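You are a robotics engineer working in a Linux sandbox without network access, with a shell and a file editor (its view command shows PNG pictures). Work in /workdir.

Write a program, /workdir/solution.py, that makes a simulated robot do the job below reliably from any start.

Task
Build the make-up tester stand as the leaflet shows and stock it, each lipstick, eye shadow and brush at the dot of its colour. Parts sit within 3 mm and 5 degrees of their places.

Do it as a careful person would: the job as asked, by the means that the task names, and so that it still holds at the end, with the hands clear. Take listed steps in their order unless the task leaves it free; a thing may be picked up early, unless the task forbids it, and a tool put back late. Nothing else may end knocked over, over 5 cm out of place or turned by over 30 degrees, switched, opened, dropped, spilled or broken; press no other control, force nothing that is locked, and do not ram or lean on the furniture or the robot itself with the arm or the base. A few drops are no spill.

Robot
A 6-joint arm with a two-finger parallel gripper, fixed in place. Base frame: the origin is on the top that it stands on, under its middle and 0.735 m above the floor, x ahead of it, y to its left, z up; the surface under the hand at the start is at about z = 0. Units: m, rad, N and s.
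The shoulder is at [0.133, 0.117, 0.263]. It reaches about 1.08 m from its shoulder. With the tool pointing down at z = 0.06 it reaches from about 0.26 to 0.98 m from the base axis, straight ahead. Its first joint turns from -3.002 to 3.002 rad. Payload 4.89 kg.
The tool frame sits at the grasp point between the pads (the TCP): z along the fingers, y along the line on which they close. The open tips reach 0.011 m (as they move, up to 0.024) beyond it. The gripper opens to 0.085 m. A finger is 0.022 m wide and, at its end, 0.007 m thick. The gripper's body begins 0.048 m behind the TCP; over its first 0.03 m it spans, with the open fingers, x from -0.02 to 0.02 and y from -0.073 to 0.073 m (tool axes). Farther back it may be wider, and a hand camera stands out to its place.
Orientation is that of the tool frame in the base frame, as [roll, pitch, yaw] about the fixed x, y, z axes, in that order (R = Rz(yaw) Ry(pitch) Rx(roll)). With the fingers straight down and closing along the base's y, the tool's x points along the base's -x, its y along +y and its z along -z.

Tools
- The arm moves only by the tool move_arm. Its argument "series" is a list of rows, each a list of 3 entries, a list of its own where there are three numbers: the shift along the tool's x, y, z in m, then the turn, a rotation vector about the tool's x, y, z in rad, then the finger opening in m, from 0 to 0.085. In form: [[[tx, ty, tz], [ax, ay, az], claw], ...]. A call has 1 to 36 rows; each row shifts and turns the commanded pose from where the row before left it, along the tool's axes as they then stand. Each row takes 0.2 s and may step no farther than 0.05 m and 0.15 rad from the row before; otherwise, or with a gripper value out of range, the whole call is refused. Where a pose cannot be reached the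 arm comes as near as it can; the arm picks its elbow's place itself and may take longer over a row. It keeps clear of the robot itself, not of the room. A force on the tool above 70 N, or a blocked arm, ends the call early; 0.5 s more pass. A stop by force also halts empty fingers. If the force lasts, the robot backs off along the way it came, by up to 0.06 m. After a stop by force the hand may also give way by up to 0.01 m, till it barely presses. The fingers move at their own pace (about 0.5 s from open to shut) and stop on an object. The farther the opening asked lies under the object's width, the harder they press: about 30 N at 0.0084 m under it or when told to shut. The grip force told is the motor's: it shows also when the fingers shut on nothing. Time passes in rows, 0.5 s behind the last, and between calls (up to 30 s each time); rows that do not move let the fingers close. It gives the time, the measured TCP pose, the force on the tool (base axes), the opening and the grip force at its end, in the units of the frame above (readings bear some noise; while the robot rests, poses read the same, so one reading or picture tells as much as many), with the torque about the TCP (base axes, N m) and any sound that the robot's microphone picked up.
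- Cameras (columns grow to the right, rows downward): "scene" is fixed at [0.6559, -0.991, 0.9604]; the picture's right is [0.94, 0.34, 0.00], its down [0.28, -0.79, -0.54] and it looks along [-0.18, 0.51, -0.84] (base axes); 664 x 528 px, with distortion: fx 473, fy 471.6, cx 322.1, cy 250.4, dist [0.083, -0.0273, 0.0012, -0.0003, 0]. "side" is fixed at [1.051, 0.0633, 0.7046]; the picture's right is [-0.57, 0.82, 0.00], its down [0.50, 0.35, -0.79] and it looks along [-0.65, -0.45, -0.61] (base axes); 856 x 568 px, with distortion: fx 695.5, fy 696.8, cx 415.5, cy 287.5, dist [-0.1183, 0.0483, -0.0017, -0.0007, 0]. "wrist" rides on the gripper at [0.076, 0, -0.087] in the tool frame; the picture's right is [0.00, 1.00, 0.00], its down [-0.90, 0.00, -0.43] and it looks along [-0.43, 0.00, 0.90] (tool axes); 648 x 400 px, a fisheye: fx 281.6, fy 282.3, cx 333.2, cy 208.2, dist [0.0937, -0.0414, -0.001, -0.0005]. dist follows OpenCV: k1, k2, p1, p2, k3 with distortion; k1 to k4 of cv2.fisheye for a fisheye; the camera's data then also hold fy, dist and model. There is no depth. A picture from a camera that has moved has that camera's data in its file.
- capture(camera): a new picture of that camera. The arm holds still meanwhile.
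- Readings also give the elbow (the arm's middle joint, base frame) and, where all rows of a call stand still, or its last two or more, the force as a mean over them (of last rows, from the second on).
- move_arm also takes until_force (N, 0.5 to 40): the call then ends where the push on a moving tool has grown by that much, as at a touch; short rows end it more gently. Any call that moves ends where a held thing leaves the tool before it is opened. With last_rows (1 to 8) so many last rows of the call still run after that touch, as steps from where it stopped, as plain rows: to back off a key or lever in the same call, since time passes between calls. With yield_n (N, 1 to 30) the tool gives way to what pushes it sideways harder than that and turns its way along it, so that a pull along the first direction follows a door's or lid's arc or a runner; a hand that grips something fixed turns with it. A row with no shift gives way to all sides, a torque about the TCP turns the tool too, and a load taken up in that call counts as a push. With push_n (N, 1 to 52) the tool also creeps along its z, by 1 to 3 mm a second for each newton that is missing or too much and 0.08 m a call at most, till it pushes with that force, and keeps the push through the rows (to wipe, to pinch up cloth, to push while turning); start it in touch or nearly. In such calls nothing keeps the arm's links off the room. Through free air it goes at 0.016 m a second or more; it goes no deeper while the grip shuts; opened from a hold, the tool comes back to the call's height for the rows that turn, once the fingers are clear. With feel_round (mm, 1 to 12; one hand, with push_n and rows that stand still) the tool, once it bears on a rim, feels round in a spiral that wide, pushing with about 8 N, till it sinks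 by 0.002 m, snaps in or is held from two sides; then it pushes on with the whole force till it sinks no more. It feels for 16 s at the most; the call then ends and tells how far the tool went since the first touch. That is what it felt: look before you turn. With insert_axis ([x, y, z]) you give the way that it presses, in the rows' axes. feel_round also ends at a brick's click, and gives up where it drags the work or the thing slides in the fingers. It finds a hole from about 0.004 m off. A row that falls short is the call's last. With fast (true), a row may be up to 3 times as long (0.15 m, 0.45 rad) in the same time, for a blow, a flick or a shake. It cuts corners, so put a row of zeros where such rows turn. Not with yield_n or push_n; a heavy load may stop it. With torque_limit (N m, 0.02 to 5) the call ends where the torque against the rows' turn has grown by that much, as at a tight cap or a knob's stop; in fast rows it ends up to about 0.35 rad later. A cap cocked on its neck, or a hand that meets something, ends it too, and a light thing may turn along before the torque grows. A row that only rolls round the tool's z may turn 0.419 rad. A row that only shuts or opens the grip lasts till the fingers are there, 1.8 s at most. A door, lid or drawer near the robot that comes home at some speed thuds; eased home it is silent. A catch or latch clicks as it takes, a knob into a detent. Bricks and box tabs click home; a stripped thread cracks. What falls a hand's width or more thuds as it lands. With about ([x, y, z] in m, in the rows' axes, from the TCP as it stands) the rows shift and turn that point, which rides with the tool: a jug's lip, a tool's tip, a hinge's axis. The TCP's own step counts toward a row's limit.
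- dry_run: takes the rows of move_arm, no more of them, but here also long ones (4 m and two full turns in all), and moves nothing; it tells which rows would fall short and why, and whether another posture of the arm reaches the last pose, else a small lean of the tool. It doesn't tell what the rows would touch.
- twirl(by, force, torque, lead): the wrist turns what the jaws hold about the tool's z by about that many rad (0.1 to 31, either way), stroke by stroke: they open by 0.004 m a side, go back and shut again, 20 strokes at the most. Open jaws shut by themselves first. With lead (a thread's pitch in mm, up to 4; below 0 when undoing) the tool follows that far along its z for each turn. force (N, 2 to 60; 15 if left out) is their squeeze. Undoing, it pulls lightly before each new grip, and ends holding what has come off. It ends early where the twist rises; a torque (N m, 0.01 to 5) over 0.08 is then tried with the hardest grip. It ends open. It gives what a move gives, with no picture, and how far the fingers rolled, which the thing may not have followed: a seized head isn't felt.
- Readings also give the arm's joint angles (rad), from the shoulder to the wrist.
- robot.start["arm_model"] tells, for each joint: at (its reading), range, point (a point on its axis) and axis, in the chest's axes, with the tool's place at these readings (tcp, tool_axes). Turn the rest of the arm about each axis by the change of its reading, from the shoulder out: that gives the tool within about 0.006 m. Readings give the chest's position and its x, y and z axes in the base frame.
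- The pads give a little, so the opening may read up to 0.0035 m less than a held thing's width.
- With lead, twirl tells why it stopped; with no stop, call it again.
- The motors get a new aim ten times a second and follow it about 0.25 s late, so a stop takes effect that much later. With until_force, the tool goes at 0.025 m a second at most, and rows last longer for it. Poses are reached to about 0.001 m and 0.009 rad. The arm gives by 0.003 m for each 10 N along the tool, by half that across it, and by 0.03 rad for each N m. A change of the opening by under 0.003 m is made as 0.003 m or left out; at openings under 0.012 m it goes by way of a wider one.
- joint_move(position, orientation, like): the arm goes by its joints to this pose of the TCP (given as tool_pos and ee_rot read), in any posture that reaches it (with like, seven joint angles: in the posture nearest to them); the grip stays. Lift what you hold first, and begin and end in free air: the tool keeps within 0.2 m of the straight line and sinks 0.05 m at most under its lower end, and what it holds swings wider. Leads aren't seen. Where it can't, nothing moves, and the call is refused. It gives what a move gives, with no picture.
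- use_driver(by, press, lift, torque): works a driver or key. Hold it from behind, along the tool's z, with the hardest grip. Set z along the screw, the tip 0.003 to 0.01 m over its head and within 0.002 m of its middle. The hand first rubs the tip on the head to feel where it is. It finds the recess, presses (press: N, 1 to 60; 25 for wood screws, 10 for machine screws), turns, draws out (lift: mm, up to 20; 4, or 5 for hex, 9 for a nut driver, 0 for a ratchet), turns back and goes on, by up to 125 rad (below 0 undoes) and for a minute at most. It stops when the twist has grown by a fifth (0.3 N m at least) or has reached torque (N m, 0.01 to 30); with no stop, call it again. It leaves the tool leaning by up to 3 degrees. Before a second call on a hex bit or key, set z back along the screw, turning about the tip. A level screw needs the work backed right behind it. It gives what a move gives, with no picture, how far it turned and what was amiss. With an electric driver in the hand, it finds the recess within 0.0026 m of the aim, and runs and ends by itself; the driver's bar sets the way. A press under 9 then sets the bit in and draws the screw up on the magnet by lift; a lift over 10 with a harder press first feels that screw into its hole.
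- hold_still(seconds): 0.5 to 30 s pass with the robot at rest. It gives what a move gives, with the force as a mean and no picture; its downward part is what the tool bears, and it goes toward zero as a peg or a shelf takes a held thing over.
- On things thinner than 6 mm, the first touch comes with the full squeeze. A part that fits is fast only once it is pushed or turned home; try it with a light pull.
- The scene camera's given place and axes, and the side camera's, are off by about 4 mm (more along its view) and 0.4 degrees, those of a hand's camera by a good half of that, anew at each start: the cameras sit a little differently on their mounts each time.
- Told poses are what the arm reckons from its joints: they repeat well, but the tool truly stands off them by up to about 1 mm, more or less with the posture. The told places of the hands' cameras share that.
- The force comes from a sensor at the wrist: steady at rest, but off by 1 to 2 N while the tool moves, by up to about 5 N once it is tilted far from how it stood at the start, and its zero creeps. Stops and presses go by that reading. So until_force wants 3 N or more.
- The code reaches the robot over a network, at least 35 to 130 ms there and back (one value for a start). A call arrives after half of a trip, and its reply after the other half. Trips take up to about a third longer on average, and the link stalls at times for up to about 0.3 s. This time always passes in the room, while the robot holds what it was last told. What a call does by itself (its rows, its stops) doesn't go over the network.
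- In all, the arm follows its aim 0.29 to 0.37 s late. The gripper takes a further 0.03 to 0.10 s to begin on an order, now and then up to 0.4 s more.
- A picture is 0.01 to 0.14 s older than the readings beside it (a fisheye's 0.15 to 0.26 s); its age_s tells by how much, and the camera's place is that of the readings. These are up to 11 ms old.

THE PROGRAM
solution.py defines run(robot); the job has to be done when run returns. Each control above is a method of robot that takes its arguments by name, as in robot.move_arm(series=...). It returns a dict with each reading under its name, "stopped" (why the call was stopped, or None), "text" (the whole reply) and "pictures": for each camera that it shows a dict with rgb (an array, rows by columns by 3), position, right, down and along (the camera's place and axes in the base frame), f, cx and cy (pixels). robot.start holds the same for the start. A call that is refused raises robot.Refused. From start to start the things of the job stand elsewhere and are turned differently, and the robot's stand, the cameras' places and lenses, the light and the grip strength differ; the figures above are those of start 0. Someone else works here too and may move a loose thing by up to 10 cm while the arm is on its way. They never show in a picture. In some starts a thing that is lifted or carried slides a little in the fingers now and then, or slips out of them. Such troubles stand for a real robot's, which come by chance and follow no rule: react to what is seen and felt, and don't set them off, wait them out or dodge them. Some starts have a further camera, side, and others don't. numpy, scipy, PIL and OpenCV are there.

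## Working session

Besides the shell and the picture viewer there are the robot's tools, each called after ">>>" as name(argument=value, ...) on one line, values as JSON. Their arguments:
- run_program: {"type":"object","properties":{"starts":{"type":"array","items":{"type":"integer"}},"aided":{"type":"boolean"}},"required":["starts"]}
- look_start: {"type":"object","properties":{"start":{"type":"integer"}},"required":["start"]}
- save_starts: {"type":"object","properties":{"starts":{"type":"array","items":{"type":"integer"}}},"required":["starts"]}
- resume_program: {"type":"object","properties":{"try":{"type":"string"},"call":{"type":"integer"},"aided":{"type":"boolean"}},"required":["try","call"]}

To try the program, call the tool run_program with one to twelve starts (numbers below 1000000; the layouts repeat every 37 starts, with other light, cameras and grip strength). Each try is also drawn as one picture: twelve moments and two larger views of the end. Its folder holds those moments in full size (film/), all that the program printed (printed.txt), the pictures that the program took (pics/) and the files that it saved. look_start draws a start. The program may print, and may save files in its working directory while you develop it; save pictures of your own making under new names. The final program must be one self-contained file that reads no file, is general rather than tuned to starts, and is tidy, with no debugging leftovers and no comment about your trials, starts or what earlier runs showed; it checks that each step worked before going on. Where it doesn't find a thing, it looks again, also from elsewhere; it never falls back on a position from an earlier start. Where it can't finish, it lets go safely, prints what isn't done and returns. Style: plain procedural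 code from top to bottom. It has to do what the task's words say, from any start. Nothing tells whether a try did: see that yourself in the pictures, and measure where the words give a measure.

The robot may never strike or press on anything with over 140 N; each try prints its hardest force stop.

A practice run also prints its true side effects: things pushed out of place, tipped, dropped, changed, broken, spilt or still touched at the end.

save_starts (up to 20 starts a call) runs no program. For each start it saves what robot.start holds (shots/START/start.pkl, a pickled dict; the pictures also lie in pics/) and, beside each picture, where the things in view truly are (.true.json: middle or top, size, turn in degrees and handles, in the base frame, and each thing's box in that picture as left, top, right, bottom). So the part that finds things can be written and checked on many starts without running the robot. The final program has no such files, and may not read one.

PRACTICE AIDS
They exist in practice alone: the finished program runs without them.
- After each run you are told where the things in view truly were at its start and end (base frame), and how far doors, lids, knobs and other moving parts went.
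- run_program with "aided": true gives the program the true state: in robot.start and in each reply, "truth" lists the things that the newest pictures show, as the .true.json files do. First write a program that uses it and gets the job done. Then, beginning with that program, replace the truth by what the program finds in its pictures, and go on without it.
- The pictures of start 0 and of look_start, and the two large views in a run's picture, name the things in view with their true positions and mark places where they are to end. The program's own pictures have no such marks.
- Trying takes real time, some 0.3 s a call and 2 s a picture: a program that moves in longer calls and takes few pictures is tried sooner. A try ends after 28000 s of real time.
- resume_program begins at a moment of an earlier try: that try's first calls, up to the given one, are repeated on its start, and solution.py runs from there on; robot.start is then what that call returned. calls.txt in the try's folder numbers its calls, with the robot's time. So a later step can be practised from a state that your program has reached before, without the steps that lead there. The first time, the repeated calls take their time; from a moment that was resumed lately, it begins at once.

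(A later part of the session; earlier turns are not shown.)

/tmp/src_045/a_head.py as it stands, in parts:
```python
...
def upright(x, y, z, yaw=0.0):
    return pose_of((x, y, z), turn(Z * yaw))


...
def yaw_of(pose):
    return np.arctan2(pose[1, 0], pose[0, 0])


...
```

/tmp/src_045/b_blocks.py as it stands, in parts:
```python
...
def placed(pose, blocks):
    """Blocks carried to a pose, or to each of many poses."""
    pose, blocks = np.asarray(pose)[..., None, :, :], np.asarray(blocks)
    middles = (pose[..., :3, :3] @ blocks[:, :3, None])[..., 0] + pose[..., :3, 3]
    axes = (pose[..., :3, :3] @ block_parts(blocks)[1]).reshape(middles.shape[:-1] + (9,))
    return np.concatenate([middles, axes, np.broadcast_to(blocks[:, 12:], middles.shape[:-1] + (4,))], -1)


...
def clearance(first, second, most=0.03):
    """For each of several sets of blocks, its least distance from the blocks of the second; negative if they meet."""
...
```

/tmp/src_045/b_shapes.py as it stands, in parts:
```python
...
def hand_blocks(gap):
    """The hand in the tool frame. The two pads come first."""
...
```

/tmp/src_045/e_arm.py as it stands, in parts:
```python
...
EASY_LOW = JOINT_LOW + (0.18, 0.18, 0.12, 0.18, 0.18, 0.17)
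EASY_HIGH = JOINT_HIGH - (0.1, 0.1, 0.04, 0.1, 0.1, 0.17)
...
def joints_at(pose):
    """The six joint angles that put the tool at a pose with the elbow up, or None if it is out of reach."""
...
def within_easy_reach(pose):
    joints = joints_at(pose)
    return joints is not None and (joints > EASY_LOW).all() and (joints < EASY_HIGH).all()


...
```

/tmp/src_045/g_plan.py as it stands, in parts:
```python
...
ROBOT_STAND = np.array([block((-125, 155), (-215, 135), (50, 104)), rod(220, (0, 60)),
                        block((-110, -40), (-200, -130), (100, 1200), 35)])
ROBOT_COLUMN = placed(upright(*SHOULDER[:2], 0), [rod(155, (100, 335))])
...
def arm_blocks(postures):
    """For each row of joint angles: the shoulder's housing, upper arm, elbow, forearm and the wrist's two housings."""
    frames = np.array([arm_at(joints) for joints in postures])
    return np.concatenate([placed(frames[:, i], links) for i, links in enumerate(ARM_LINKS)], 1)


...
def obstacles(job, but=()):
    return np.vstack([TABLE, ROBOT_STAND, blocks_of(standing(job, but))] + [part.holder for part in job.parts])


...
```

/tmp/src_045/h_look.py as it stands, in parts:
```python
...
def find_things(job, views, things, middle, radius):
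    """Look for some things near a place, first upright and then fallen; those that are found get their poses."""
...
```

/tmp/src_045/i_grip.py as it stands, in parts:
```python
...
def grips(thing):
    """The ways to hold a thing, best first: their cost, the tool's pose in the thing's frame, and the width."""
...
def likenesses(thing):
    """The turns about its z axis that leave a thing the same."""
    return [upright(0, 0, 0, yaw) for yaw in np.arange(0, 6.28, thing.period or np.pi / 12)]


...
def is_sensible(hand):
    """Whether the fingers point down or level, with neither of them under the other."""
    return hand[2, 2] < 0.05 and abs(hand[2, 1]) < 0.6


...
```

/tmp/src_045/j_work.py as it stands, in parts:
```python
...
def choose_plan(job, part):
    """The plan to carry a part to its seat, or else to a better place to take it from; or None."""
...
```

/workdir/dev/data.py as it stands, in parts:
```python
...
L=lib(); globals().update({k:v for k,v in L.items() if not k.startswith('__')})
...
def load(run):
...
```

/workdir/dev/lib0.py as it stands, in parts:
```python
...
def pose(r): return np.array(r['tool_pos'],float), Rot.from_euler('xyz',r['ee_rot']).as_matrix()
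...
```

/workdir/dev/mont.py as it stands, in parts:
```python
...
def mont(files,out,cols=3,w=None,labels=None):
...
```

View /workdir/runs/046_start149/film.png

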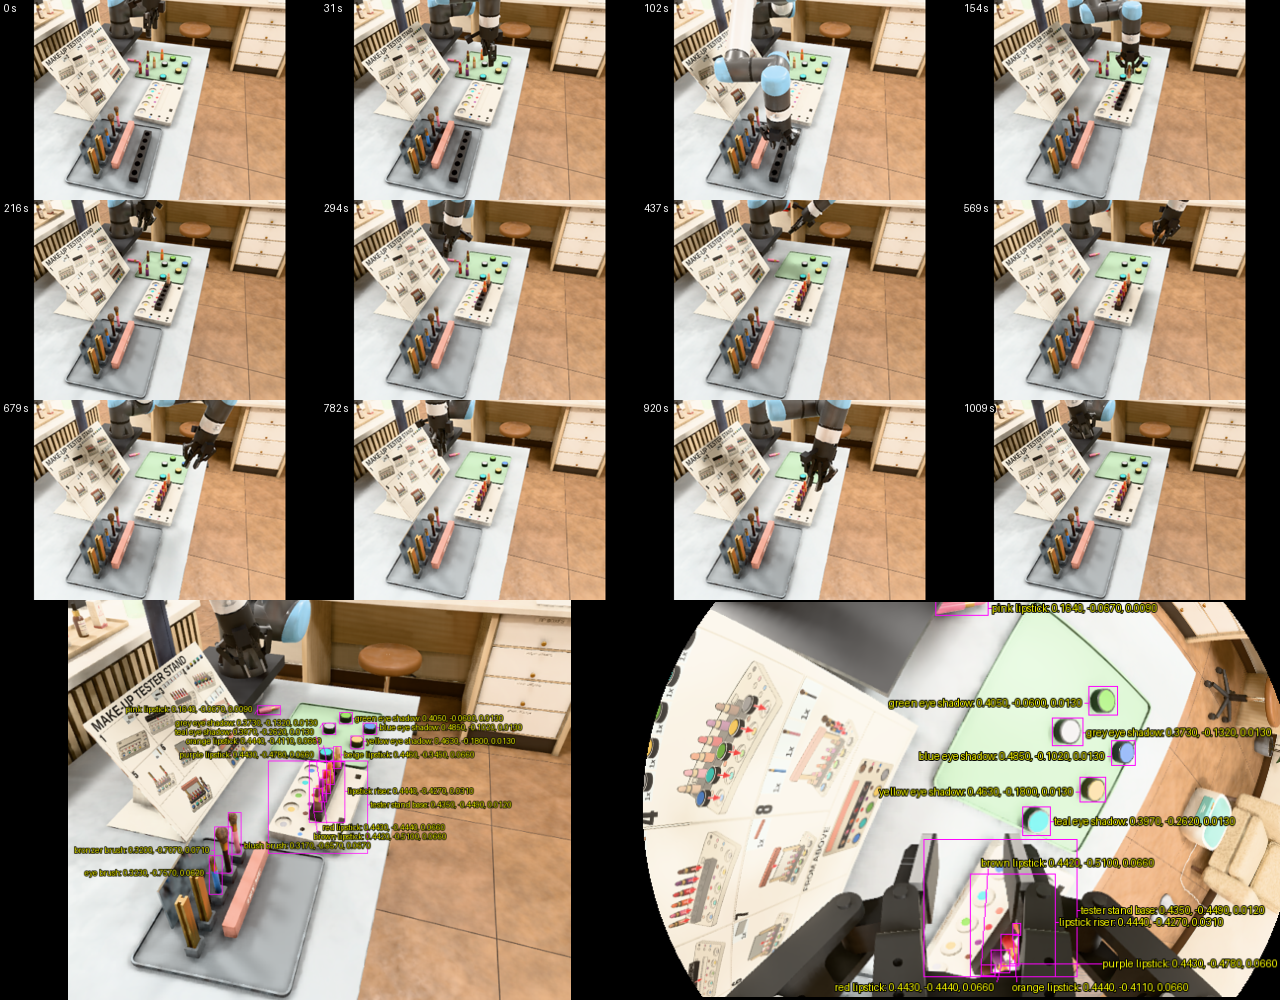

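```bash
cd /workdir && cat src/g_plan.py src/i_grip.py
```

```text
# ------------------------------------------------------------------ keeping clear

ACROSS, AHEAD = pose_of(axes=turn(-X * np.pi / 2)), pose_of(axes=turn(Y * np.pi / 2))
TABLE = block(4000, 4000, (-100, 0))
ROBOT_STAND = np.array([block((-125, 155), (-215, 135), (50, 104)), rod(220, (0, 60)),
                        block((-110, -40), (-200, -130), (100, 1200), 35)])
ROBOT_COLUMN = placed(upright(*SHOULDER[:2], 0), [rod(155, (100, 335))])
ARM_LINKS = [np.vstack([placed(ACROSS, [rod(126, (40, 220))]), block(104, (86, 190), (0, 425), 52)]),
             np.vstack([placed(ACROSS, [rod(126, (-60, 205))]), rod(96, (0, 392))]),
             np.vstack([placed(ACROSS, [rod(92, (-190, 0))]), placed(AHEAD, [rod(92, (-60, 100))])])]


def arm_blocks(postures):
    """For each row of joint angles: the shoulder's housing, upper arm, elbow, forearm and the wrist's two housings."""
    frames = np.array([arm_at(joints) for joints in postures])
    return np.concatenate([placed(frames[:, i], links) for i, links in enumerate(ARM_LINKS)], 1)


def standing(job, but=()):
    """The things whose places are known, without the one in the hand."""
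    return [t for t in job.things if t.pose is not None and t is not job.load and not any(t is b for b in but)]


def blocks_of(things):
    return np.vstack([NOTHING] + [placed(thing.pose, thing.shape.blocks) for thing in things])


def obstacles(job, but=()):
    return np.vstack([TABLE, ROBOT_STAND, blocks_of(standing(job, but))] + [part.holder for part in job.parts])


def room(poses, gap, world, load=NOTHING):
    """The clearance of arm, hand and load (blocks in the tool's frame) at each pose; -1 where it is out of reach."""
    joints = [joints_at(pose) for pose in poses]
    reached = [i for i, angles in enumerate(joints) if angles is not None]
    result = np.full(len(poses), -1.0)
    if reached:
        hands = placed([poses[i] for i in reached], np.vstack([hand_blocks(gap), load]))
        arms = arm_blocks([joints[i] for i in reached])
        ends = np.concatenate([hands, arms[:, 5:]], 1)
        result[reached] = np.min([clearance(hands, world), clearance(arms, world, 0.04) - 0.01,
                                  clearance(ends, arms[:, :2], 0.04) - 0.01, clearance(ends, ROBOT_COLUMN)], 0)
    return result


# ------------------------------------------------------------------ ways through the room

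def raised(pose, rise):
    """A pose this much higher, moved towards or away from the robot as far as the arm needs."""
    out = unit((pose[:3, 3] - SHOULDER) * (1, 1, 0))
    choices = (shifted(pose, Z * rise + out * d) for d in (0, -0.015, 0.015, -0.03, 0.03, -0.06, 0.06, -0.1))
    return next((choice for choice in choices if within_easy_reach(choice)), None) if rise else pose


def lowest(job, pose):
    """The height of the lowest point of the fingers and their load."""
    return bottom_of(placed(pose, np.vstack([hand_blocks(job.gap)[:2], load_blocks(job)])))


def swept(a, b):
    """The poses from a to b with all joints turning evenly."""
    first, last = joints_at(a), joints_at(b)
    count = int(max(np.abs((last - first) * (1, 1, 1, 0.5, 0.5, 0.5)).max() / 0.06, apart(a, b)[0] / 0.035)) + 1
    return [arm_at(first + (last - first) * i / count)[3] for i in range(count + 1)]


def is_clear(way, gap, world, load, margin):
    """Whether the straight lines through some poses keep a margin; where it is tight they are tried in small steps."""
    free = room(way, gap, world, load)
    if free.min() <= margin:
        return False
    steps = []
    for a, b, least in zip(way, way[1:], np.minimum(free[:-1], free[1:])):
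        stride = np.dot(apart(a, b), (1, 0.15))
        count = int(stride / max(0.004, 2 * (least - margin))) + 1
        steps += [between(a, b, i / count) for i in range(1, count)]
    return not steps or room(steps, gap, world, load).min() > margin


def ways_up(job, pose, height, world, load):
    """The clear ways from a pose to where the fingers and their load are this high, the most direct ones first."""
    out, back = unit((pose[:3, 3] - SHOULDER) * (1, 1, 0)), -pose[:3, 2]
    free, side = room([pose], job.gap, world, load)[0], np.cross(Z, out)
    asides = [0 * Z, 0.03 * back, 0.03 * out, 0.06 * back, 0.06 * out] + [d * side for d in (0.04, -0.04, 0.15, -0.15)]
    margins = sorted({min(margin, free - 0.001) for margin in (0.006, 0.002)}, reverse=True)
    for least, aside, spread in product(margins, asides, (0, 0.08)):
        corner = shifted(pose, aside)
        top = raised(shifted(corner, out * spread), max(1e-4, height - lowest(job, corner)))
        if top is not None and room([top], job.gap, world, load)[0] > 0.005:
            way = [pose] + line(pose, corner, 0.02) + line(corner, top, 0.02)
            if free == -1 or is_clear(way, job.gap, world, load, least):
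                yield [corner, top]


def route(job, start, goal):
    """A clear way between two poses: straight if they are close, else up, across and down. None if there is none."""
    world, load = obstacles(job), load_blocks(job)
    ends = room([start, goal], job.gap, world, load)
    if ends[1] < 0:
        return None
    if ends[0] > 0 and length(start[:2, 3] - goal[:2, 3]) < 0.09 and apart(start, goal)[1] < 0.6:
        if is_clear(swept(start, goal), job.gap, world, load, np.clip(0.7 * ends.min(), 0.003, 0.015)):
            return swept(start, goal)[1:]
    slid = np.vstack([load, placed(pose_of(Z * 0.022), load)])
    heights = (0.16 if job.load is None else 0.095) + np.array([0, 0.03, 0.06, 0.1, 0.15, 0.21])
    demands = (1, 0.012, slid), (1, 0.006, slid), (3, 0.006, load), (4, 0.001, load)
    for (count, margin, carried_blocks), height in product(demands, heights):
        ups, downs = (list(islice(ways_up(job, end, height, world, load), count)) for end in (start, goal))
        for up, down in product(ups, downs):
            across = swept(up[1], down[1])
            if is_clear(across, job.gap, world, carried_blocks, margin):
                return up + across + [down[0], goal]
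    return None


def travel(job, goal):
    """Take the hand to a pose by a clear way; says whether it got there."""
    for _ in range(2):
        way = route(job, job.hand, goal) if job.load is None or holds(job) else None
        if way is None or move(job, way, rest=5):
            return False
        distance, angle = apart(job.hand, goal)
        if distance < 0.004 and angle < 0.03:
            return True
    return False


def swing_high(job, angle):
    """Lift the hand above everything on the table, and swing the arm round by an angle."""
    high = raised(job.hand, max(0, 0.42 - job.hand[2, 3]))
    if high is not None and travel(job, high) and angle:
        travel(job, pose_of(SHOULDER, turn(Z * angle)) @ shifted(high, -SHOULDER))


def effort(a, b):
    """A measure of the joints' work between two poses."""
    first, last = joints_at(a), joints_at(b)
    return 0 if first is None else np.abs((last - first) * (1, 1, 1, 0.5, 0.5, 0.5)).max()


def keeps_to_table(job, pose):
    """Whether the hand stays out of the unknown room behind the leaflet."""
    return carried(inverse(job.table) @ pose, [0 * Z, job.camera[:3, 3], -HAND_LENGTH * Z])[:, 1].max() < 0.22


def view_from_above(job, point, distance, others=(), heading=None, side=Z):
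    """A new picture of a point from about this distance and side, from elsewhere than the other views; or None."""
    sight, poses, costs = turn(-Y * 0.2)[:, 2], [], []
    for lean in np.vstack([0 * Z, circle(6) * 0.3, circle(6) * 0.6, circle(10) * 0.9]):
        for yaw in np.arange(12) * np.pi / 6:
            axes = turn(lean) @ turn(Z * yaw) @ DOWN
            eye = point - distance * axes @ sight
            pose = pose_of(eye - axes @ job.camera[:3, 3], axes)
            spread = min([angle_between(eye - point, view.pose[:3, 3] - point) for view in others], default=1)
            is_free = lowest(job, pose) > 0.3 * distance and keeps_to_table(job, pose)
            if spread > 0.33 and is_free and within_easy_reach(pose):
                poses.append(pose)
                costs.append(effort(job.hand, pose) + 3 * angle_between(eye - point, side) + length(lean)
                             + (0 if heading is None else 2 * abs(wrapped(yaw_of(pose) - heading))))
    free = room(poses, job.gap, obstacles(job), load_blocks(job))
    for i in [i for i in np.argsort(costs) if free[i] > 0.016][:5]:
        if travel(job, poses[i]):
            return snapshot(job)
        if job.reading["stopped"]:
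            break
    return None


def views_of(job, point, distance, count=2):
    views = []
    for _ in range(count):
        view = view_from_above(job, np.asarray(point, float), distance, views)
        views += [view] * (view is not None)
    return views


# ------------------------------------------------------------------ choosing a grip

def rolls(wide, high):
    return [(X * i * np.pi / 2, high if i % 2 else wide) for i in range(4)]


# For each kind, in millimetres and best first: the pairs of faces (their turn, and the width between them),
# the places of the pads along x and along z, and how far the thing is drawn out of and led into a seat.
# The header is taken off its middle, so that the hand camera sees its end.
GRIPS = {"leaflet": ([(0 * Z, 3), (Z * np.pi, 3)], (0, 40, -40), (290,), 10, 10),
         "riser": (rolls(30, 28), (0, 25, -25, 50, -50), (17, 20, 25), 15, 6),
         "lipstick": ([(0 * Z, 18)], (0,), (28, 32, 24), 18, 14.5),
         "shadow": ([(0 * Z, 36)], (0,), (17,), 12, 6),
         "post": ([(0 * Z, 14), (Z * np.pi / 2, 18)], (0,), (105, 120, 85, 65), 28, 18),
         "mirror": ([(0 * Z, 4)], (0, 25, -25, 50, -50), (72, 86), 30, 117),
         "header": (rolls(23, 31), (-20, -40, -56, -68, -80, 20, 40, 56, 68, 80), (14, 20, 25), 18, 12),
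         "brush": ([(0 * Z, 10.3)], (0,), (66, 76, 55, 86, 44), 28, 18)}
FALLEN_HEIGHTS = {"shadow": (1,), "post": (34, 22, 10), "brush": (34, 22, 10)}


def grips(thing):
    """The ways to hold a thing, best first: their cost, the tool's pose in the thing's frame, and the width."""
    faces, alongs, heights, _, _ = GRIPS[thing.kind]
    own, found = thing.shape.blocks, []
    most = 135 if thing.lost else 90
    tilts = np.arange(-most, most + 1, 7.5 if thing.kind in ("brush", "mirror", "header") else 15)
    heights += FALLEN_HEIGHTS.get(thing.kind, ()) * thing.lost
    sways = (0, 0.035, -0.035) if thing.kind == "mirror" else (0,)
    for (face, (spin, width)), x, (rank, z), depth, tilt, sway in product(enumerate(faces), alongs, enumerate(heights),
                                                                          (9, 4, -1), tilts, sways):
        axes = turn(X * sway) @ turn(Y * np.radians(tilt)) @ DOWN
        tool = pose_of((x * MM, own[0, 1], z * MM) + axes[:, 2] * (depth * MM - tip_reach(width * MM)), axes)
        cost = 0.3 * face + abs(x - alongs[0]) / 60 + 0.15 * rank + (9 - depth) / 10
        cost += (tilt / 45) ** 2 + 0.1 * (tilt != 0) + 0.6 * (sway != 0)
        found.append((cost, pose_of(own[0, :3], turn(spin)) @ shifted(tool, -own[0, :3]), width * MM))
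    hands = {w * MM: np.vstack([hand_blocks((w + 7) * MM)[:2], hand_blocks((w + 2) * MM)[2:]]) for _, w in faces}
    free = clearance(np.array([placed(tool, hands[width]) for _, tool, width in found]), own)
    return sorted([grip for grip, gap in zip(found, free) if gap > 0.002], key=lambda grip: grip[0])


def likenesses(thing):
    """The turns about its z axis that leave a thing the same."""
    return [upright(0, 0, 0, yaw) for yaw in np.arange(0, 6.28, thing.period or np.pi / 12)]


def backed(pose, distance):
    return shifted(pose, -distance * pose[:3, 2])


def stand_off(thing, pose, tool):
    """How far the hand must back off from a grip for its finger tips to be clear of the thing."""
    local = carried(inverse(tool) @ pose, thing.points)
    return 0.025 + 0.014 - local[np.abs(local[:, 0]) < 0.02, 2].min()


def is_sensible(hand):
    """Whether the fingers point down or level, with neither of them under the other."""
    return hand[2, 2] < 0.05 and abs(hand[2, 1]) < 0.6


def best_access(job, thing, pose, tool, width, rise):
    """Of the hand poses that hold a thing at a pose with this grip, the best one: cost, likeness and opening."""
    options = [(like, pose @ like @ tool) for like in likenesses(thing)]
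    options = [(like, hand) for like, hand in options if is_sensible(hand) and within_easy_reach(hand)]
    if not options:
        return None
    bottom = bottom_of(placed(pose, thing.shape.blocks))
    floor = placed(upright(*pose[:2, 3], bottom), [block(400, 400, (-20, 0))])
    ground = np.vstack([obstacles(job, [thing])] + [floor] * int(bottom < 0.01))
    free = room([hand for _, hand in options], width + 0.006, ground)
    options = [option for option, gap in zip(options, free) if gap > 0.0012]
    if not options:
        return None
    away = stand_off(thing, np.eye(4), tool)
    ways = [[hand] + [backed(hand, away * s) for s in (0.25, 0.6, 1)] + [shifted(hand, Z * rise * s) for s in (0.5, 1)]
            for _, hand in options]
    others = [t for t in standing(job, [thing, job.base]) if not (t.done and t.kind == "riser")]
    world, choices = np.vstack([ROBOT_STAND, blocks_of(others)]), []
    for side, extra in ((0.007, 0), (0.003, 0.25)):
        free = room([p for way in ways for p in way], width + 2 * side, world).reshape(len(ways), -1).min(1)
        for (like, hand), way, gap in zip(options, ways, free):
            if gap > 0.0008:
                cost = extra + 2 * max(0, 1 - gap / 0.009) ** 2 + strain(hand) + 0.04 * effort(job.hand, hand)
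                choices.append((cost, like, width + 2 * side, way))
    for cost, like, opening, way in sorted(choices, key=lambda choice: choice[0]):
        if room(way, opening, ground).min() > 0.0008:
            return cost, like, opening
    return None


def strain(pose):
    """A cost that grows as the joints near their limits."""
    joints = joints_at(pose)
    return (np.maximum(0, 1 - np.minimum(joints - JOINT_LOW, JOINT_HIGH - joints) / 0.4) ** 2).sum() * 0.5


def access_to_take(job, thing, tool, width):
    return best_access(job, thing, thing.pose, tool, width, GRIPS[thing.kind][3] * MM)


def plan_carry(job, thing, target, depth, choice=None):
    """The best grip (of a choice, if given) with which a thing can be both taken and set down at a target, or None."""
    best, likes = None, likenesses(thing)
    for cost, tool, width in choice or grips(thing):
        if best is not None and cost > best.cost - 0.15:
            break
        if not all(any(is_sensible(pose @ like @ tool) for like in likes) for pose in (thing.pose, target)):
            continue
        pick = access_to_take(job, thing, tool, width)
        put = pick and best_access(job, thing, target, tool, width, depth + 0.012)
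        if put:
            cost += pick[0] + put[0] + sum(apart(tool, failed)[1] < 0.1 for failed in thing.failed_grips)
            if best is None or cost < best.cost:
                best = SimpleNamespace(cost=cost, grip=tool, tool=pick[1] @ tool, width=width, opening=pick[2],
                                       target=target, spin=put[1] @ inverse(pick[1]), release=put[2], direct=False)
    return best
```

```bash
cd /workdir && cat src/e_arm.py src/c_things.py
```

```text
# ------------------------------------------------------------------ the arm

SHOULDER = np.array([0.06, 0.0, 0.263])
UPPER_ARM, FOREARM, SIDE_STEP, WRIST_STEP, HAND_LENGTH = 0.425, 0.392, 0.134, 0.1, 0.242
JOINT_LOW = np.array([-2.95, -1.63, 0.18, -1.13, 0.25, -3.03])
JOINT_HIGH = np.array([2.95, 1.93, 2.8, 4.74, 2.9, 3.03])
EASY_LOW = JOINT_LOW + (0.18, 0.18, 0.12, 0.18, 0.18, 0.17)
EASY_HIGH = JOINT_HIGH - (0.1, 0.1, 0.04, 0.1, 0.1, 0.17)
OPEN, SQUEEZE = 0.085, 0.009
DOWN = np.diag([-1.0, 1, -1])


def joints_at(pose):
    """The six joint angles that put the tool at a pose with the elbow up, or None if it is out of reach."""
    wrist = pose[:3, 3] - HAND_LENGTH * pose[:3, 2] - SHOULDER
    span = np.hypot(wrist[0], wrist[1])
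    if span < SIDE_STEP + 0.04:
        return None
    swing = np.arctan2(wrist[1], wrist[0]) - np.arcsin(SIDE_STEP / span)
    local = turn(-Z * swing)
    (ax, _, az), (wx, _, wz), (ahead, _, up) = local @ pose[:3, 0], local @ pose[:3, 2], local @ wrist
    pitch, lean = np.arctan2(-wx, -wz), np.arcsin(np.clip(local[1] @ pose[:3, 2], -1, 1))
    ahead, up = ahead - WRIST_STEP * np.cos(pitch), up + WRIST_STEP * np.sin(pitch)
    bend = (ahead ** 2 + up ** 2 - UPPER_ARM ** 2 - FOREARM ** 2) / (2 * UPPER_ARM * FOREARM)
    if abs(bend) > 1:
        return None
    elbow = np.arccos(bend)
    lift = np.arctan2(ahead, up) - np.arctan2(FOREARM * np.sin(elbow), UPPER_ARM + FOREARM * bend)
    zero = np.array([-np.cos(pitch), 0, np.sin(pitch)])
    roll = np.arctan2(local @ pose[:3, 0] @ np.cross(local @ pose[:3, 2], zero), ax * zero[0] + az * zero[2])
    joints = np.array([swing, lift, elbow, lift + elbow - pitch, np.pi / 2 - lean, roll])
    return joints if (joints > JOINT_LOW).all() and (joints < JOINT_HIGH).all() else None


def within_easy_reach(pose):
    joints = joints_at(pose)
    return joints is not None and (joints > EASY_LOW).all() and (joints < EASY_HIGH).all()


def arm_at(joints):
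    """The poses of upper arm, forearm, wrist and tool at these joint angles."""
    swing, lift, elbow, flex, lean, roll = joints
    upper = pose_of(SHOULDER, turn(Z * swing) @ turn(Y * lift))
    fore = upper @ pose_of(Z * UPPER_ARM, turn(Y * elbow))
    wrist = fore @ pose_of(Z * FOREARM + Y * SIDE_STEP, turn(-Y * flex))
    axes = turn(X * (np.pi / 2 - lean)) @ DOWN @ turn(Z * roll)
    return upper, fore, wrist, wrist @ pose_of(X * WRIST_STEP + HAND_LENGTH * axes[:, 2], axes)


def hand_pose(reading):
    return pose_of(reading["tool_pos"], Rotation.from_euler("xyz", reading["ee_rot"]).as_matrix())


def between(a, b, share):
    spin = turn(share * turn_of(b[:3, :3] @ a[:3, :3].T))
    return pose_of(a[:3, 3] + share * (b[:3, 3] - a[:3, 3]), spin @ a[:3, :3])


def apart(a, b):
    """Distance and angle between two poses."""
    return length(a[:3, 3] - b[:3, 3]), length(turn_of(a[:3, :3].T @ b[:3, :3]))


def line(a, b, step):
    """The poses after a on the straight way to b."""
    distance, angle = apart(a, b)
    count = max(1, int(np.ceil(distance / step)), int(np.ceil(angle / 0.13)))
    return [between(a, b, (i + 1) / count) for i in range(count)]


def note_reading(job, reading):
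    job.reading, job.hand = reading, hand_pose(reading)


def move(job, poses=(), gap=None, step=0.04, rest=2, **options):
    """Lead the tool from where it is in straight lines through some poses; returns why it stopped early, or None."""
    job.gap = job.gap if gap is None else float(np.clip(gap, 0, OPEN))
    stations = [job.hand]
    for pose in poses:
        stations += line(stations[-1], pose, step) if max(apart(stations[-1], pose)) > 2e-4 else []
    stations += stations[-1:] * rest
    steps = [inverse(a) @ b for a, b in zip(stations, stations[1:])]
    rows = [[np.round(s[:3, 3], 7).tolist(), np.round(turn_of(s[:3, :3]), 7).tolist(), job.gap] for s in steps]
    for first in range(0, len(rows), 36):
        note_reading(job, job.robot.move_arm(series=rows[first:first + 36], **options))
        if job.reading["stopped"]:
            break
    return job.reading["stopped"]


def holds(job):
    """Whether something keeps the fingers apart."""
    return job.reading["finger_gap"] > job.gap + 0.0015 and "left the tool" not in (job.reading["stopped"] or "")


def load_blocks(job):
    return NOTHING if job.load is None else placed(job.hold, job.load.shape.blocks)


def snapshot(job):
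    """A picture of the hand camera. Its place is reckoned from the tool's, so that both have the same error."""
    picture = job.robot.capture(camera="wrist")["pictures"]["wrist"]
    hand, load = placed(job.hand, hand_blocks(job.reading["finger_gap"])[:-3]), placed(job.hand, load_blocks(job))
    return make_view({**picture, "position": carried(job.hand, job.camera[:3, 3])}, job.mount, hand, load)


# ------------------------------------------------------------------ the things of the job

LIPSTICK_COLOURS = {"beige": [(222, 178, 128), (242, 196, 168)], "pink": [(234, 144, 148), (244, 168, 180)],
                    "orange": [(236, 136, 88), (250, 162, 140)], "red": [(202, 62, 45), (238, 80, 78)],
                    "purple": [(140, 84, 112), (195, 90, 164)], "brown": [(122, 90, 60), (172, 108, 80)]}
SHADOW_COLOURS = {"blue": (150, 186, 246), "teal": (125, 243, 238), "green": (190, 243, 140),
                  "yellow": (248, 228, 178), "grey": (243, 236, 232)}
SHADED_COLOURS = {"blue": (100, 135, 170), "teal": (70, 150, 130), "green": (98, 132, 62),
                  "yellow": (190, 170, 90), "grey": (135, 135, 125)}
BRUSH_COLOURS = {"eye": (64, 106, 160), "blush": (214, 134, 150), "bronzer": (40, 33, 29)}
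BRUSH_SIZES = {"eye": (10, 10.4, 6.4, 114.5), "blush": (12.4, 17.6, 10, 125), "bronzer": (14.4, 24.6, 14, 134)}
HOLE, CASE, GOLD, HAIR = (11, 5, 4), (80, 78, 76), (140, 98, 43), (148, 110, 85)
SALMON, PAPER = (240, 182, 168), (240, 234, 218)
DARK_LINE = None
BARS = ("riser", "header")


def spots(colour, width, points):
    """Points of a thing that show a colour, in patches of about this width."""
    return SimpleNamespace(colour=colour, width=width * MM, points=np.array(points, float).reshape(-1, 3) * MM)


def on_axis(*heights):
    return [(0, 0, z) for z in heights]


def resting(shape, axes):
    """The pose in which a shape lies on the ground at the origin when it is turned like this."""
    return pose_of(-Z * bottom_of(placed(pose_of(axes=axes), shape.blocks)), axes)


def make_thing(name, kind, shape, looks, period, falls=(), seat=None):
    """The period is the turn about its z axis that leaves the thing the same; 0 for a round thing."""
    return SimpleNamespace(name=name, kind=kind, shape=shape, looks=looks, period=period, seat=seat,
                           rests=[np.eye(4)] + [resting(shape, axes) for axes in falls],
                           points=block_points(shape.blocks, 0.007), pose=None, last=None, holder=NOTHING,
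                           members=[], shades=None, failed_grips=[], lost=False, done=False, seen=False)


def make_leaflet():
    discs = [(80, 115, 175), (60, 155, 140), (110, 155, 60), (222, 182, 62)]
    looks = [spots(c, 15, (59 + 21.5 * i, 0, 24)) for i, c in enumerate(discs)]
    looks += [spots((218, 145, 112), 12, [(x, 0, 72) for x in (58, 80, 105, 128)]),
              spots((85, 70, 55), 14, [(-70, 0, 237), (-40, 0, 231), (55, 0, 51), (130, 0, 51)]),
              spots((125, 122, 112), 25, [(x, 0, 286) for x in range(-185, 135, 40)]),
              spots(PAPER, 200, [(x, 0, z) for x in (-180, -20, 20, 185) for z in (25, 70)]
                    + [(x, 0, 300) for x in (-190, -100, 0, 100, 190)])]
    leaflet = make_thing("leaflet", "leaflet", leaflet_shape(), looks, 2 * np.pi)
    leaflet.rests = [LEAFLET_LEAN]
    return leaflet


def make_base():
    wells = [(135, 175, 235), (110, 228, 222), (178, 225, 125), (244, 215, 150)]
    dots = [(240, 205, 175), (246, 175, 185), (248, 165, 120), (240, 115, 110), (180, 115, 175), (175, 130, 105)]
    looks = [spots(c, 15, (*at, WELL_FLOOR)) for c, at in zip(wells, WELLS)]
    looks += [spots(c, 12, (*at, BASE_TOP)) for c, at in zip(dots, LIPSTICK_DOTS)]
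    looks += [spots((125, 118, 105), 14, [(*at, BASE_TOP) for at in POST_HOLES + BRUSH_HOLES]),
              spots(PAPER, 200, [(x, y, BASE_TOP) for x in (-128, 90) for y in (-30, 40, 74)])]
    return make_thing("base", "base", base_shape(), looks, 2 * np.pi)


def make_stand(base, built):
    """The base with some parts built on it, as one thing."""
    stand = make_base()
    stand.members = [base] + built
    for part in built:
        stand.shape.edges = np.vstack([stand.shape.edges, part.shape.edges + np.r_[part.seat[:3, 3], np.zeros(9)]])
        stand.shape.opaque = np.vstack([stand.shape.opaque, placed(part.seat, part.shape.opaque)])
        for i, at in enumerate(WELLS[:4]):
            if length(part.seat[:2, 3] / MM - at) < 1:
                stand.looks[i] = spots(part.looks[0].colour, 30, carried(part.seat, part.looks[0].points) / MM)
    return stand


def make_parts():
    """The parts in the leaflet's order, each with its seat in the base's frame."""
    def seat(at, height):
        return upright(at[0] * MM, at[1] * MM, height * MM)

    side, face = turn(Y * np.pi / 2), turn(X * np.pi / 2)
    looks = [spots(HOLE, 19, [(x + dx, 0, 26) for x in np.roll(RISER_HOLES, 3) for dx in (0, -3, 3)])]
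    parts = [make_thing("riser", "riser", riser_shape(), looks, np.pi, [face, side], seat((ROW_X, 8), 16.8))]
    for (name, (case, stick)), x in zip(LIPSTICK_COLOURS.items(), RISER_HOLES):
        looks = [spots(case, 17, on_axis(20, 5, 12, 28, 35)), spots(stick, 12, on_axis(56, 60, 64, 69))]
        parts.append(make_thing(name + " lipstick", "lipstick", lipstick_shape(), looks, 0, [side],
                                seat((ROW_X + x, 8), 30)))
    for (name, colour), at in zip(SHADOW_COLOURS.items(), WELLS):
        looks = [spots(colour, 30, np.vstack([np.zeros(3), circle(6) * 11]) + Z * 18.2),
                 spots(DARK_LINE, 4, circle(12) * 16.7 + Z * 16)]
        falls = [turn(Y * np.pi), side]
        parts.append(make_thing(name + " eye shadow", "shadow", shadow_shape(), looks, 0, falls, seat(at, 17)))
    for name, at in zip(("left post", "right post"), POST_HOLES):
        looks = [spots(GOLD, 18, on_axis(80, 32, 45, 60, 95, 110, 122, 130))]
        parts.append(make_thing(name, "post", post_shape(), looks, np.pi, [side, face], seat(at, 4.8)))
    parts.append(make_thing("mirror", "mirror", mirror_shape(), [], np.pi, seat=seat((ROW_X, 63), BASE_TOP)))
    looks = [spots(SALMON, 22, [(0, 0, 16)] + [(x, y, z) for x in (-93, -60, -25, 25, 60, 93)
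                                               for y, z in ((-7, 10), (7, 10), (0, 25))])]
    parts.append(make_thing("header", "header", header_shape(), looks, np.pi, [face, side], seat((ROW_X, 63), 128.3)))
    for (name, colour), at in zip(BRUSH_COLOURS.items(), BRUSH_HOLES):
        _, head, _, tall = size = BRUSH_SIZES[name]
        looks = [spots(colour, 11, on_axis(55, 30, 42, 66, 76)), spots(HAIR, head, on_axis(106, tall - 7))]
        parts.append(make_thing(name + " brush", "brush", brush_shape(*size), looks, 0, [side], seat(at, 5)))
    return parts
```

```bash
cd /workdir && grep -E 'detour|no plan|=====|visit' runs/046_start149/notes.txt | tail -40 | tr '\n' ';'; cat > dev/t23.py <<'E'
from data import *
job,D,V=load('046_start149')
p=[t for t in job.parts if t.name=='pink lipstick'][0]
print(len(D['log']))
for i,e in enumerate(D['log']):
    if 425<e['t']<475: print(i,e['t'],e['tag'],None if e['poses'][p.name] is None else e['poses'][p.name][:3,3].round(3))
E
cd dev && python3 t23.py
```

```text
 575.8 visit [0.254, -0.2091, 0.0]; 592.1 detour False; 592.1 no plan; 592.1 visit [0.294, -0.6261, 0.0]; 607.0 visit [0.4819, -0.4362, 0.0]; 619.3 visit [0.2519, -0.4341, 0.0]; 632.7 visit [0.4798, -0.6612, 0.0]; 644.4 visit [0.3039, -0.6692, 0.0]; 658.2 visit [0.3898, -0.8097, 0.0]; 670.2 visit [0.4819, -0.4362, 0.0]; 683.8 visit [0.2519, -0.4341, 0.0]; 695.9 visit [0.4798, -0.6612, 0.0]; 706.0 visit [0.484, -0.2112, 0.0]; 722.8 visit [0.254, -0.2091, 0.0]; 739.1 detour False; 739.1 no plan; 739.1 visit [0.294, -0.6261, 0.0]; 754.0 visit [0.4819, -0.4362, 0.0]; 766.1 visit [0.2519, -0.4341, 0.0]; 781.9 visit [0.4798, -0.6612, 0.0]; 793.3 visit [0.2844, -0.6269, 0.0]; 807.8 visit [0.4819, -0.4362, 0.0]; 820.9 visit [0.2519, -0.4341, 0.0]; 834.0 visit [0.4798, -0.6612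, 0.0]; 846.0 visit [0.484, -0.2112, 0.0]; 860.7 visit [0.254, -0.2091, 0.0]; 872.8 detour False; 872.8 no plan; 872.8 visit [0.2833, -0.6358, 0.0]; 888.5 visit [0.4819, -0.4362, 0.0]; 901.1 visit [0.2519, -0.4341, 0.0]; 914.7 visit [0.4798, -0.6612, 0.0]; 926.9 visit [0.2835, -0.6283, 0.0]; 941.2 visit [0.4819, -0.4362, 0.0]; 954.3 visit [0.2519, -0.4341, 0.0]; 967.2 visit [0.4798, -0.6612, 0.0]; 979.5 visit [0.484, -0.2112, 0.0]; 993.9 visit [0.254, -0.2091, 0.0];1006.1 detour False;1006.1 no plan;191
62 427.8 view_from_above<views_of None
63 439.2 side_view<come_near [ 0.148 -0.138  0.011]
64 444.2 come_near<put_in [ 0.149 -0.136  0.011]
65 450.2 view_from_above<views_of None
66 453.8 view_from_above<views_of None
67 459.8 view_from_above<views_of None
68 466.0 view_from_above<views_of None
69 469.0 view_from_above<views_of None
70 473.8 view_from_above<views_of None
```

```bash
cd /workdir && cat > dev/t23.py <<'E'
from data import *
job,D,V=load('046_start149')
p=[t for t in job.parts if t.name=='pink lipstick'][0]
e=D['log'][67]
for t in job.things:
    t.pose=t.last=e['poses'][t.name]; t.done=t.name in e['done']
for q in job.parts: q.holder=e['holders'][q.name]
job.table=upright(*job.leaflet.pose[:2,3],0,yaw_of(job.leaflet.pose))
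find_things(job,[V[65],V[66],V[67]],[p],np.array([.18,-.13,0]),.24)
print(p.pose.round(3),job.leaflet.pose[:3,3])
p.lost=True
from collections import Counter
C=Counter(); best=[]
world=obstacles(job,[p])
for cost,tool,width in grips(p):
    for like in likenesses(p):
        h=p.pose@like@tool
        if not is_sensible(h): C['sens']+=1; continue
        if joints_at(h) is None: C['noik']+=1; continue
        j=joints_at(h)
        if not within_easy_reach(h): C['easy',tuple(np.where((j<EASY_LOW)|(j>EASY_HIGH))[0])]+=1; continue
        hands=placed([h],hand_blocks(width+.006)); arms=arm_blocks([j]); ends=np.concatenate([hands,arms[:,5:]],1)
        r=[clearance(hands,world[:1])[0],clearance(hands,ROBOT_STAND)[0],clearance(hands,world[4:])[0],clearance(arms,world,.04)[0]-.01,clearance(ends,arms[:,:2],.04)[0]-.01,clearance(ends,ROBOT_COLUMN)[0]]
        best.append((min(r),np.round(r,3),h[:3,2].round(2),h[:3,0].round(2),j.round(2)))
print(C)
for b in sorted(best,key=lambda b:-b[0])[:12]: print(b)
mont([V[63].file,V[64].file,V[65].file,V[67].file],'../v/a.png',2)
E
cd dev && python3 t23.py
```

```text
[[ 0.002 -0.682  0.731  0.138]
 [ 0.002  0.731  0.682 -0.092]
 [-1.     0.     0.003  0.009]
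 [ 0.     0.     0.     1.   ]] [ 0.19172972 -0.43533318  0.00515906]
Counter({'sens': 3204, 'noik': 571, ('easy', (np.int64(2),)): 42, ('easy', (np.int64(5),)): 27})
(np.float64(-0.0043558284124343705), array([-0.003, -0.004,  0.03 ,  0.03 ,  0.03 ,  0.03 ]), array([-0.63, -0.59, -0.5 ]), array([-0.37, -0.34,  0.86]), array([-0.19,  0.68,  2.7 ,  2.59,  2.34, -0.61]))
(np.float64(-0.0043558284124343705), array([-0.   , -0.004,  0.03 ,  0.03 ,  0.03 ,  0.03 ]), array([-0.63, -0.59, -0.5 ]), array([-0.37, -0.34,  0.86]), array([-0.18,  0.66,  2.69,  2.55,  2.33, -0.59]))
(np.float64(-0.004743470620152873), array([-0.005, -0.001,  0.03 ,  0.03 ,  0.019,  0.03 ]), array([-0.66, -0.02, -0.75]), array([ 0.46,  0.77, -0.43]), array([-0.72,  0.39,  2.74,  2.56,  2.04,  1.67]))
(np.float64(-0.004743470620152887), array([-0.005, -0.001,  0.03 ,  0.03 ,  0.019,  0.03 ]), array([-0.66, -0.02, -0.75]), array([-0.46, -0.77,  0.43]), array([-0.72,  0.39,  2.74,  2.56,  2.04, -1.47]))
(np.float64(-0.004757127805948391), array([-0.005, -0.004,  0.03 ,  0.03 ,  0.016,  0.03 ]), array([-0.66, -0.02, -0.75]), array([-0.46, -0.77,  0.43]), array([-0.73,  0.4 ,  2.74,  2.58,  2.05, -1.49]))
(np.float64(-0.004757127805948391), array([-0.005, -0.004,  0.03 ,  0.03 ,  0.016,  0.03 ]), array([-0.66, -0.02, -0.75]), array([ 0.46,  0.77, -0.43]), array([-0.73,  0.4 ,  2.74,  2.58,  2.05,  1.65]))
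(np.float64(-0.0048280688817620016), array([-0.005, -0.001,  0.03 ,  0.03 ,  0.027,  0.022]), array([-0.54, -0.68, -0.49]), array([-0.52, -0.18,  0.83]), array([-0.09,  0.71,  2.72,  2.65,  2.39, -0.33]))
(np.float64(-0.0048281431581316675), array([-0.005,  0.003,  0.03 ,  0.03 ,  0.03 ,  0.03 ]), array([-0.72, -0.5 , -0.49]), array([-0.21, -0.51,  0.83]), array([-0.25,  0.64,  2.63,  2.4 ,  2.29, -0.81]))
(np.float64(-0.00484172606755752), array([-0.005, -0.003,  0.03 ,  0.03 ,  0.023,  0.02 ]), array([-0.54, -0.68, -0.49]), array([-0.52, -0.18,  0.83]), array([-0.1 ,  0.73,  2.73,  2.69,  2.4 , -0.35]))
(np.float64(-0.004841800343927186), array([-0.005,  0.   ,  0.03 ,  0.03 ,  0.03 ,  0.03 ]), array([-0.72, -0.5 , -0.49]), array([-0.21, -0.51,  0.83]), array([-0.27,  0.65,  2.64,  2.42,  2.3 , -0.82]))
(np.float64(-0.004855383253353038), array([-0.005, -0.005,  0.03 ,  0.03 ,  0.02 ,  0.017]), array([-0.54, -0.68, -0.49]), array([-0.52, -0.18,  0.83]), array([-0.11,  0.74,  2.74,  2.72,  2.41, -0.36]))
(np.float64(-0.00485545752972269), array([-0.005, -0.003,  0.03 ,  0.03 ,  0.03 ,  0.03 ]), array([-0.72, -0.5 , -0.49]), array([-0.21, -0.51,  0.83]), array([-0.28,  0.65,  2.65,  2.45,  2.31, -0.83]))
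```

View /workdir/v/a.png

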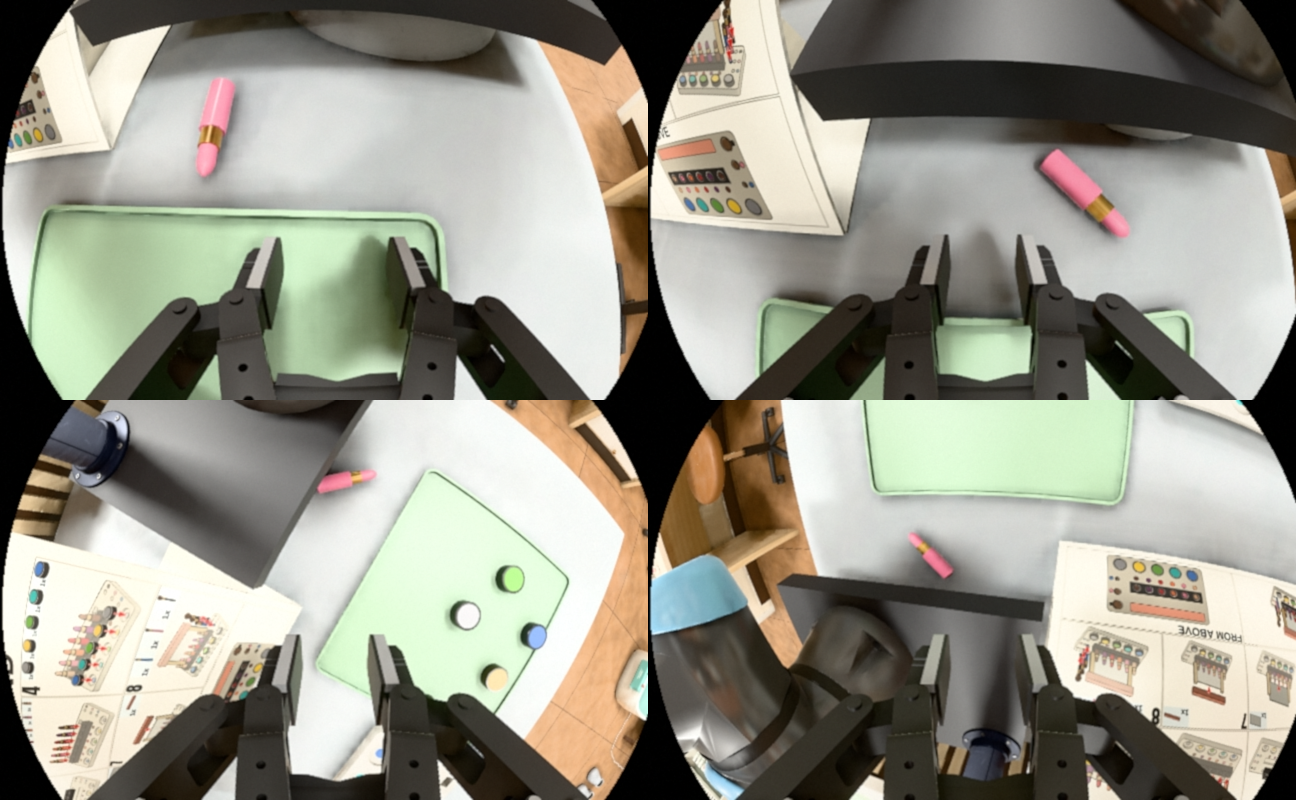

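```bash
cd /workdir && grep -n -A8 'def lipstick_shape' src/b_shapes.py; grep -n -A14 'def mirror_shape' src/b_shapes.py; grep -n -A16 'def post_shape' src/b_shapes.py; grep -n -A16 'def header_shape' src/b_shapes.py; grep -n -B1 -A6 'HOLDERS =' src/*.py; cat > dev/t23.py <<'E'
from data import *
job,D,V=load('046_start149')
p=[t for t in job.parts if t.name=='pink lipstick'][0]
e=D['log'][67]
for t in job.things:
    t.pose=t.last=e['poses'][t.name]; t.done=t.name in e['done']
for q in job.parts: q.holder=e['holders'][q.name]
job.table=upright(*job.leaflet.pose[:2,3],0,yaw_of(job.leaflet.pose))
job.vacated=[np.array(v) for v in [(.321,-.168,.04),(.34,-.07,.04),(.264,-.246,.04),(.307,-.255,.04),(.266,-.112,.04)]]
find_things(job,[V[65],V[66],V[67]],[p],np.array([.18,-.13,0]),.24)
p.lost=True
for hs in [(36,),(38,),(40,),(44,)]:
    L['FALLEN_HEIGHTS']['lipstick']=hs
    t=time.time(); plan=choose_plan(job,p)
    print(hs,plan and (plan.cost,plan.direct,plan.grip.round(3),(p.pose@plan.tool)[:3,2].round(2)),time.time()-t)
E
cd dev && python3 t23.py
```

```text
75:def lipstick_shape():
76-    edges = [ring_edge(0, 0, 0, 8.7, -Z, True), ring_edge(0, 0, 40.3, 8.7, Z, True),
77-             ring_edge(0, 0, 40.3, 7.2, 0 * Z, True), ring_edge(0, 0, 52.4, 7.2, Z, True),
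78-             ring_edge(0, 0, 52.4, 5.8, 0 * Z, True)]
79-    profile = [[(1, 8.7), (39, 8.7)], [(41, 7.2), (52, 7.2)], [(53, 5.8), (61, 5.8)]]
80-    case = [rod(18, (0, 40)), rod(14.6, (40, 52.5))]
81-    return shape_of(case + [rod(12, (52.5, 68)), rod(7, (68, 72))], edges, profile, [(61.5, 5.8, 10.1)],
82-                    case + [rod(12, (52.5, 65))])
83-
101:def mirror_shape():
102-    return shape_of([block(154, 4, (0, 103))], [box_edges(154, 3.6, 103)])
103-
104-
105-def header_shape():
106-    sockets = [rim_edge(rectangle(x, 0, 18.6, 14.4), 0, 2.0, -Z) for x in (-82, 82)]
107-    return shape_of([block(200, 23, (0, 31))], [box_edges(200, 23, 30.8, 5.0, 14)] + sockets)
108-
109-
110-def brush_shape(ferrule, head, half, tall):
111-    """A handle, a ferrule that widens to this width, and a head of this width and half length."""
112-    edges = [ring_edge(0, 0, 0, 5.1, -Z, True, 16), ring_edge(0, 0, 81.2, 5.1, 0 * Z, True, 16),
113-             ring_edge(0, 0, 101.5, ferrule / 2, 0 * Z, True, 16)]
114-    profile = [[(1, 5.1), (80, 5.1)], [(82, 5.1), (100.5, ferrule / 2)],
115-               [(102.5, ferrule / 2 + 0.2), (tall - half - 3, 0.465 * head)]]
91:def post_shape():
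92-    side = [(9, -6.8), (9, -2.8), (4, -2.8), (4, 2.8), (9, 2.8), (9, 6.8)]
93-    edges = [rim_edge(side + [(-x, -y) for x, y in side], 134.7, 1.0)]
94-    for i, j in product((-1, 1), (-1, 1)):
95-        edges += [line_edge((9 * i, 6.8 * j, 2), (9 * i, 6.8 * j, 132), X * i, Y * j, 4.0),
96-                  line_edge((9 * i, 2.8 * j, 0), (9 * i, 6.8 * j, 0), -Z, X * i, 1.0),
97-                  line_edge((0, 6.8 * j, 0), (9 * i, 6.8 * j, 0), -Z, Y * j, 2.0)]
98-    return shape_of([block(18, 14, (0, 135))], edges)
99-
100-
101-def mirror_shape():
102-    return shape_of([block(154, 4, (0, 103))], [box_edges(154, 3.6, 103)])
103-
104-
105-def header_shape():
106-    sockets = [rim_edge(rectangle(x, 0, 18.6, 14.4), 0, 2.0, -Z) for x in (-82, 82)]
107-    return shape_of([block(200, 23, (0, 31))], [box_edges(200, 23, 30.8, 5.0, 14)] + sockets)
105:def header_shape():
106-    sockets = [rim_edge(rectangle(x, 0, 18.6, 14.4), 0, 2.0, -Z) for x in (-82, 82)]
107-    return shape_of([block(200, 23, (0, 31))], [box_edges(200, 23, 30.8, 5.0, 14)] + sockets)
108-
109-
110-def brush_shape(ferrule, head, half, tall):
111-    """A handle, a ferrule that widens to this width, and a head of this width and half length."""
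112-    edges = [ring_edge(0, 0, 0, 5.1, -Z, True, 16), ring_edge(0, 0, 81.2, 5.1, 0 * Z, True, 16),
113-             ring_edge(0, 0, 101.5, ferrule / 2, 0 * Z, True, 16)]
114-    profile = [[(1, 5.1), (80, 5.1)], [(82, 5.1), (100.5, ferrule / 2)],
115-               [(102.5, ferrule / 2 + 0.2), (tall - half - 3, 0.465 * head)]]
116-    stem = [rod(10.3, (0, 84)), rod(ferrule, (84, 102))]
117-    return shape_of(stem + [rod(0.75 * head, (102, tall)), rod(head, (107, tall - 6))], edges, profile,
118-                    [(tall - half, head / 2, half)], stem + [rod(0.8 * head, (tall - 1.6 * half, tall - 0.4 * half))])
119-
120-
121-HOLDERS = {"post": [block(28, 28, (-4, 21))], "brush": [rod(31, (-4, 21))], "mirror": [block(110, 20, (-4, 18))]}
src/b_shapes.py-120-
src/b_shapes.py:121:HOLDERS = {"post": [block(28, 28, (-4, 21))], "brush": [rod(31, (-4, 21))], "mirror": [block(110, 20, (-4, 18))]}
src/b_shapes.py-122-
src/b_shapes.py-123-
src/b_shapes.py-124-def tip_reach(gap):
src/b_shapes.py-125-    """How far the finger tips stand out beyond the TCP at this opening."""
src/b_shapes.py-126-    return 0.011 + np.sqrt(0.0575 ** 2 - (gap / 2 - 0.0055) ** 2) - 0.044
src/b_shapes.py-127-
(36,) None 0.8276920318603516
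(38,) None 0.8558559417724609
(40,) None 0.8624618053436279
(44,) None 0.8530926704406738
```

```bash
cd /workdir && cat > /tmp/seq.py <<'E'
import sys,glob
run=sys.argv[1]
L=[l.split() for l in open(f'runs/{run}/calls.txt')]
P=sorted(glob.glob(f'runs/{run}/pics/*.png'))
P=[p.split('/')[-1][:-4] for p in P if not p.split('/')[-1].startswith('000')]
k=0;n=0;out=[]
for l in L:
    if l[3]=='capture':
        out.append(f'{"."*n}{P[k]}@{l[1]}'.replace('_wrist','')); k+=1;n=0
    else: n+=1
print(' '.join(out[int(sys.argv[2]):]))
E
python3 /tmp/seq.py 045_start150 95
```

```text
.....371@654.4 .....377@664.9 .....384@676.3 ......391@689.8 .393@692.4 .395@695.1 .397@701.8 .400@705.0 .402@709.1 .404@718.0 .406@722.7 .408@726.9 ......415@741.7 .418@744.3 ...422@751.0 .....428@759.4 .......436@770.0 .......444@781.3 .......453@792.1 .......461@802.8 .......469@813.7 .......477@824.5 .......486@835.2 .......494@845.9 .......502@856.5 .......510@867.3 .......519@877.9 .......527@888.8 ........536@911.0 .539@915.8 540_scene@916.0 541_side@916.1 .543@920.1 .545@924.1 .547@929.2 .549@936.1 .551@940.7 .553@944.4 ......560@959.8 .562@962.3 ...567@968.8 .....573@978.0 .......581@989.4 .......589@1000.7 .......597@1012.1 .......606@1023.4 .......614@1034.7 .......622@1046.1 .......630@1057.5 .......638@1068.9 .......647@1080.2 .......655@1091.7 .......663@1103.0 .......671@1114.4 ........681@1138.7 .683@1144.4 684_scene@1144.5 685_side@1144.6 .687@1148.3 .689@1152.2 .691@1157.0 ..694@1169.7 .696@1174.9 ......703@1189.2 .705@1191.8 .707@1194.8 .....713@1203.5 .716@1206.0 ..719@1228.3 .721@1231.0 ......728@1244.5 .......736@1256.2 .....742@1264.6 .744@1267.6 .747@1271.6 .749@1274.8 ......756@1291.9 ......763@1302.1 .765@1305.4 .767@1311.2 .769@1315.1 ......776@1329.9 .....783@1339.1 .785@1343.2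 .787@1347.2 .789@1350.3 .791@1354.0
```

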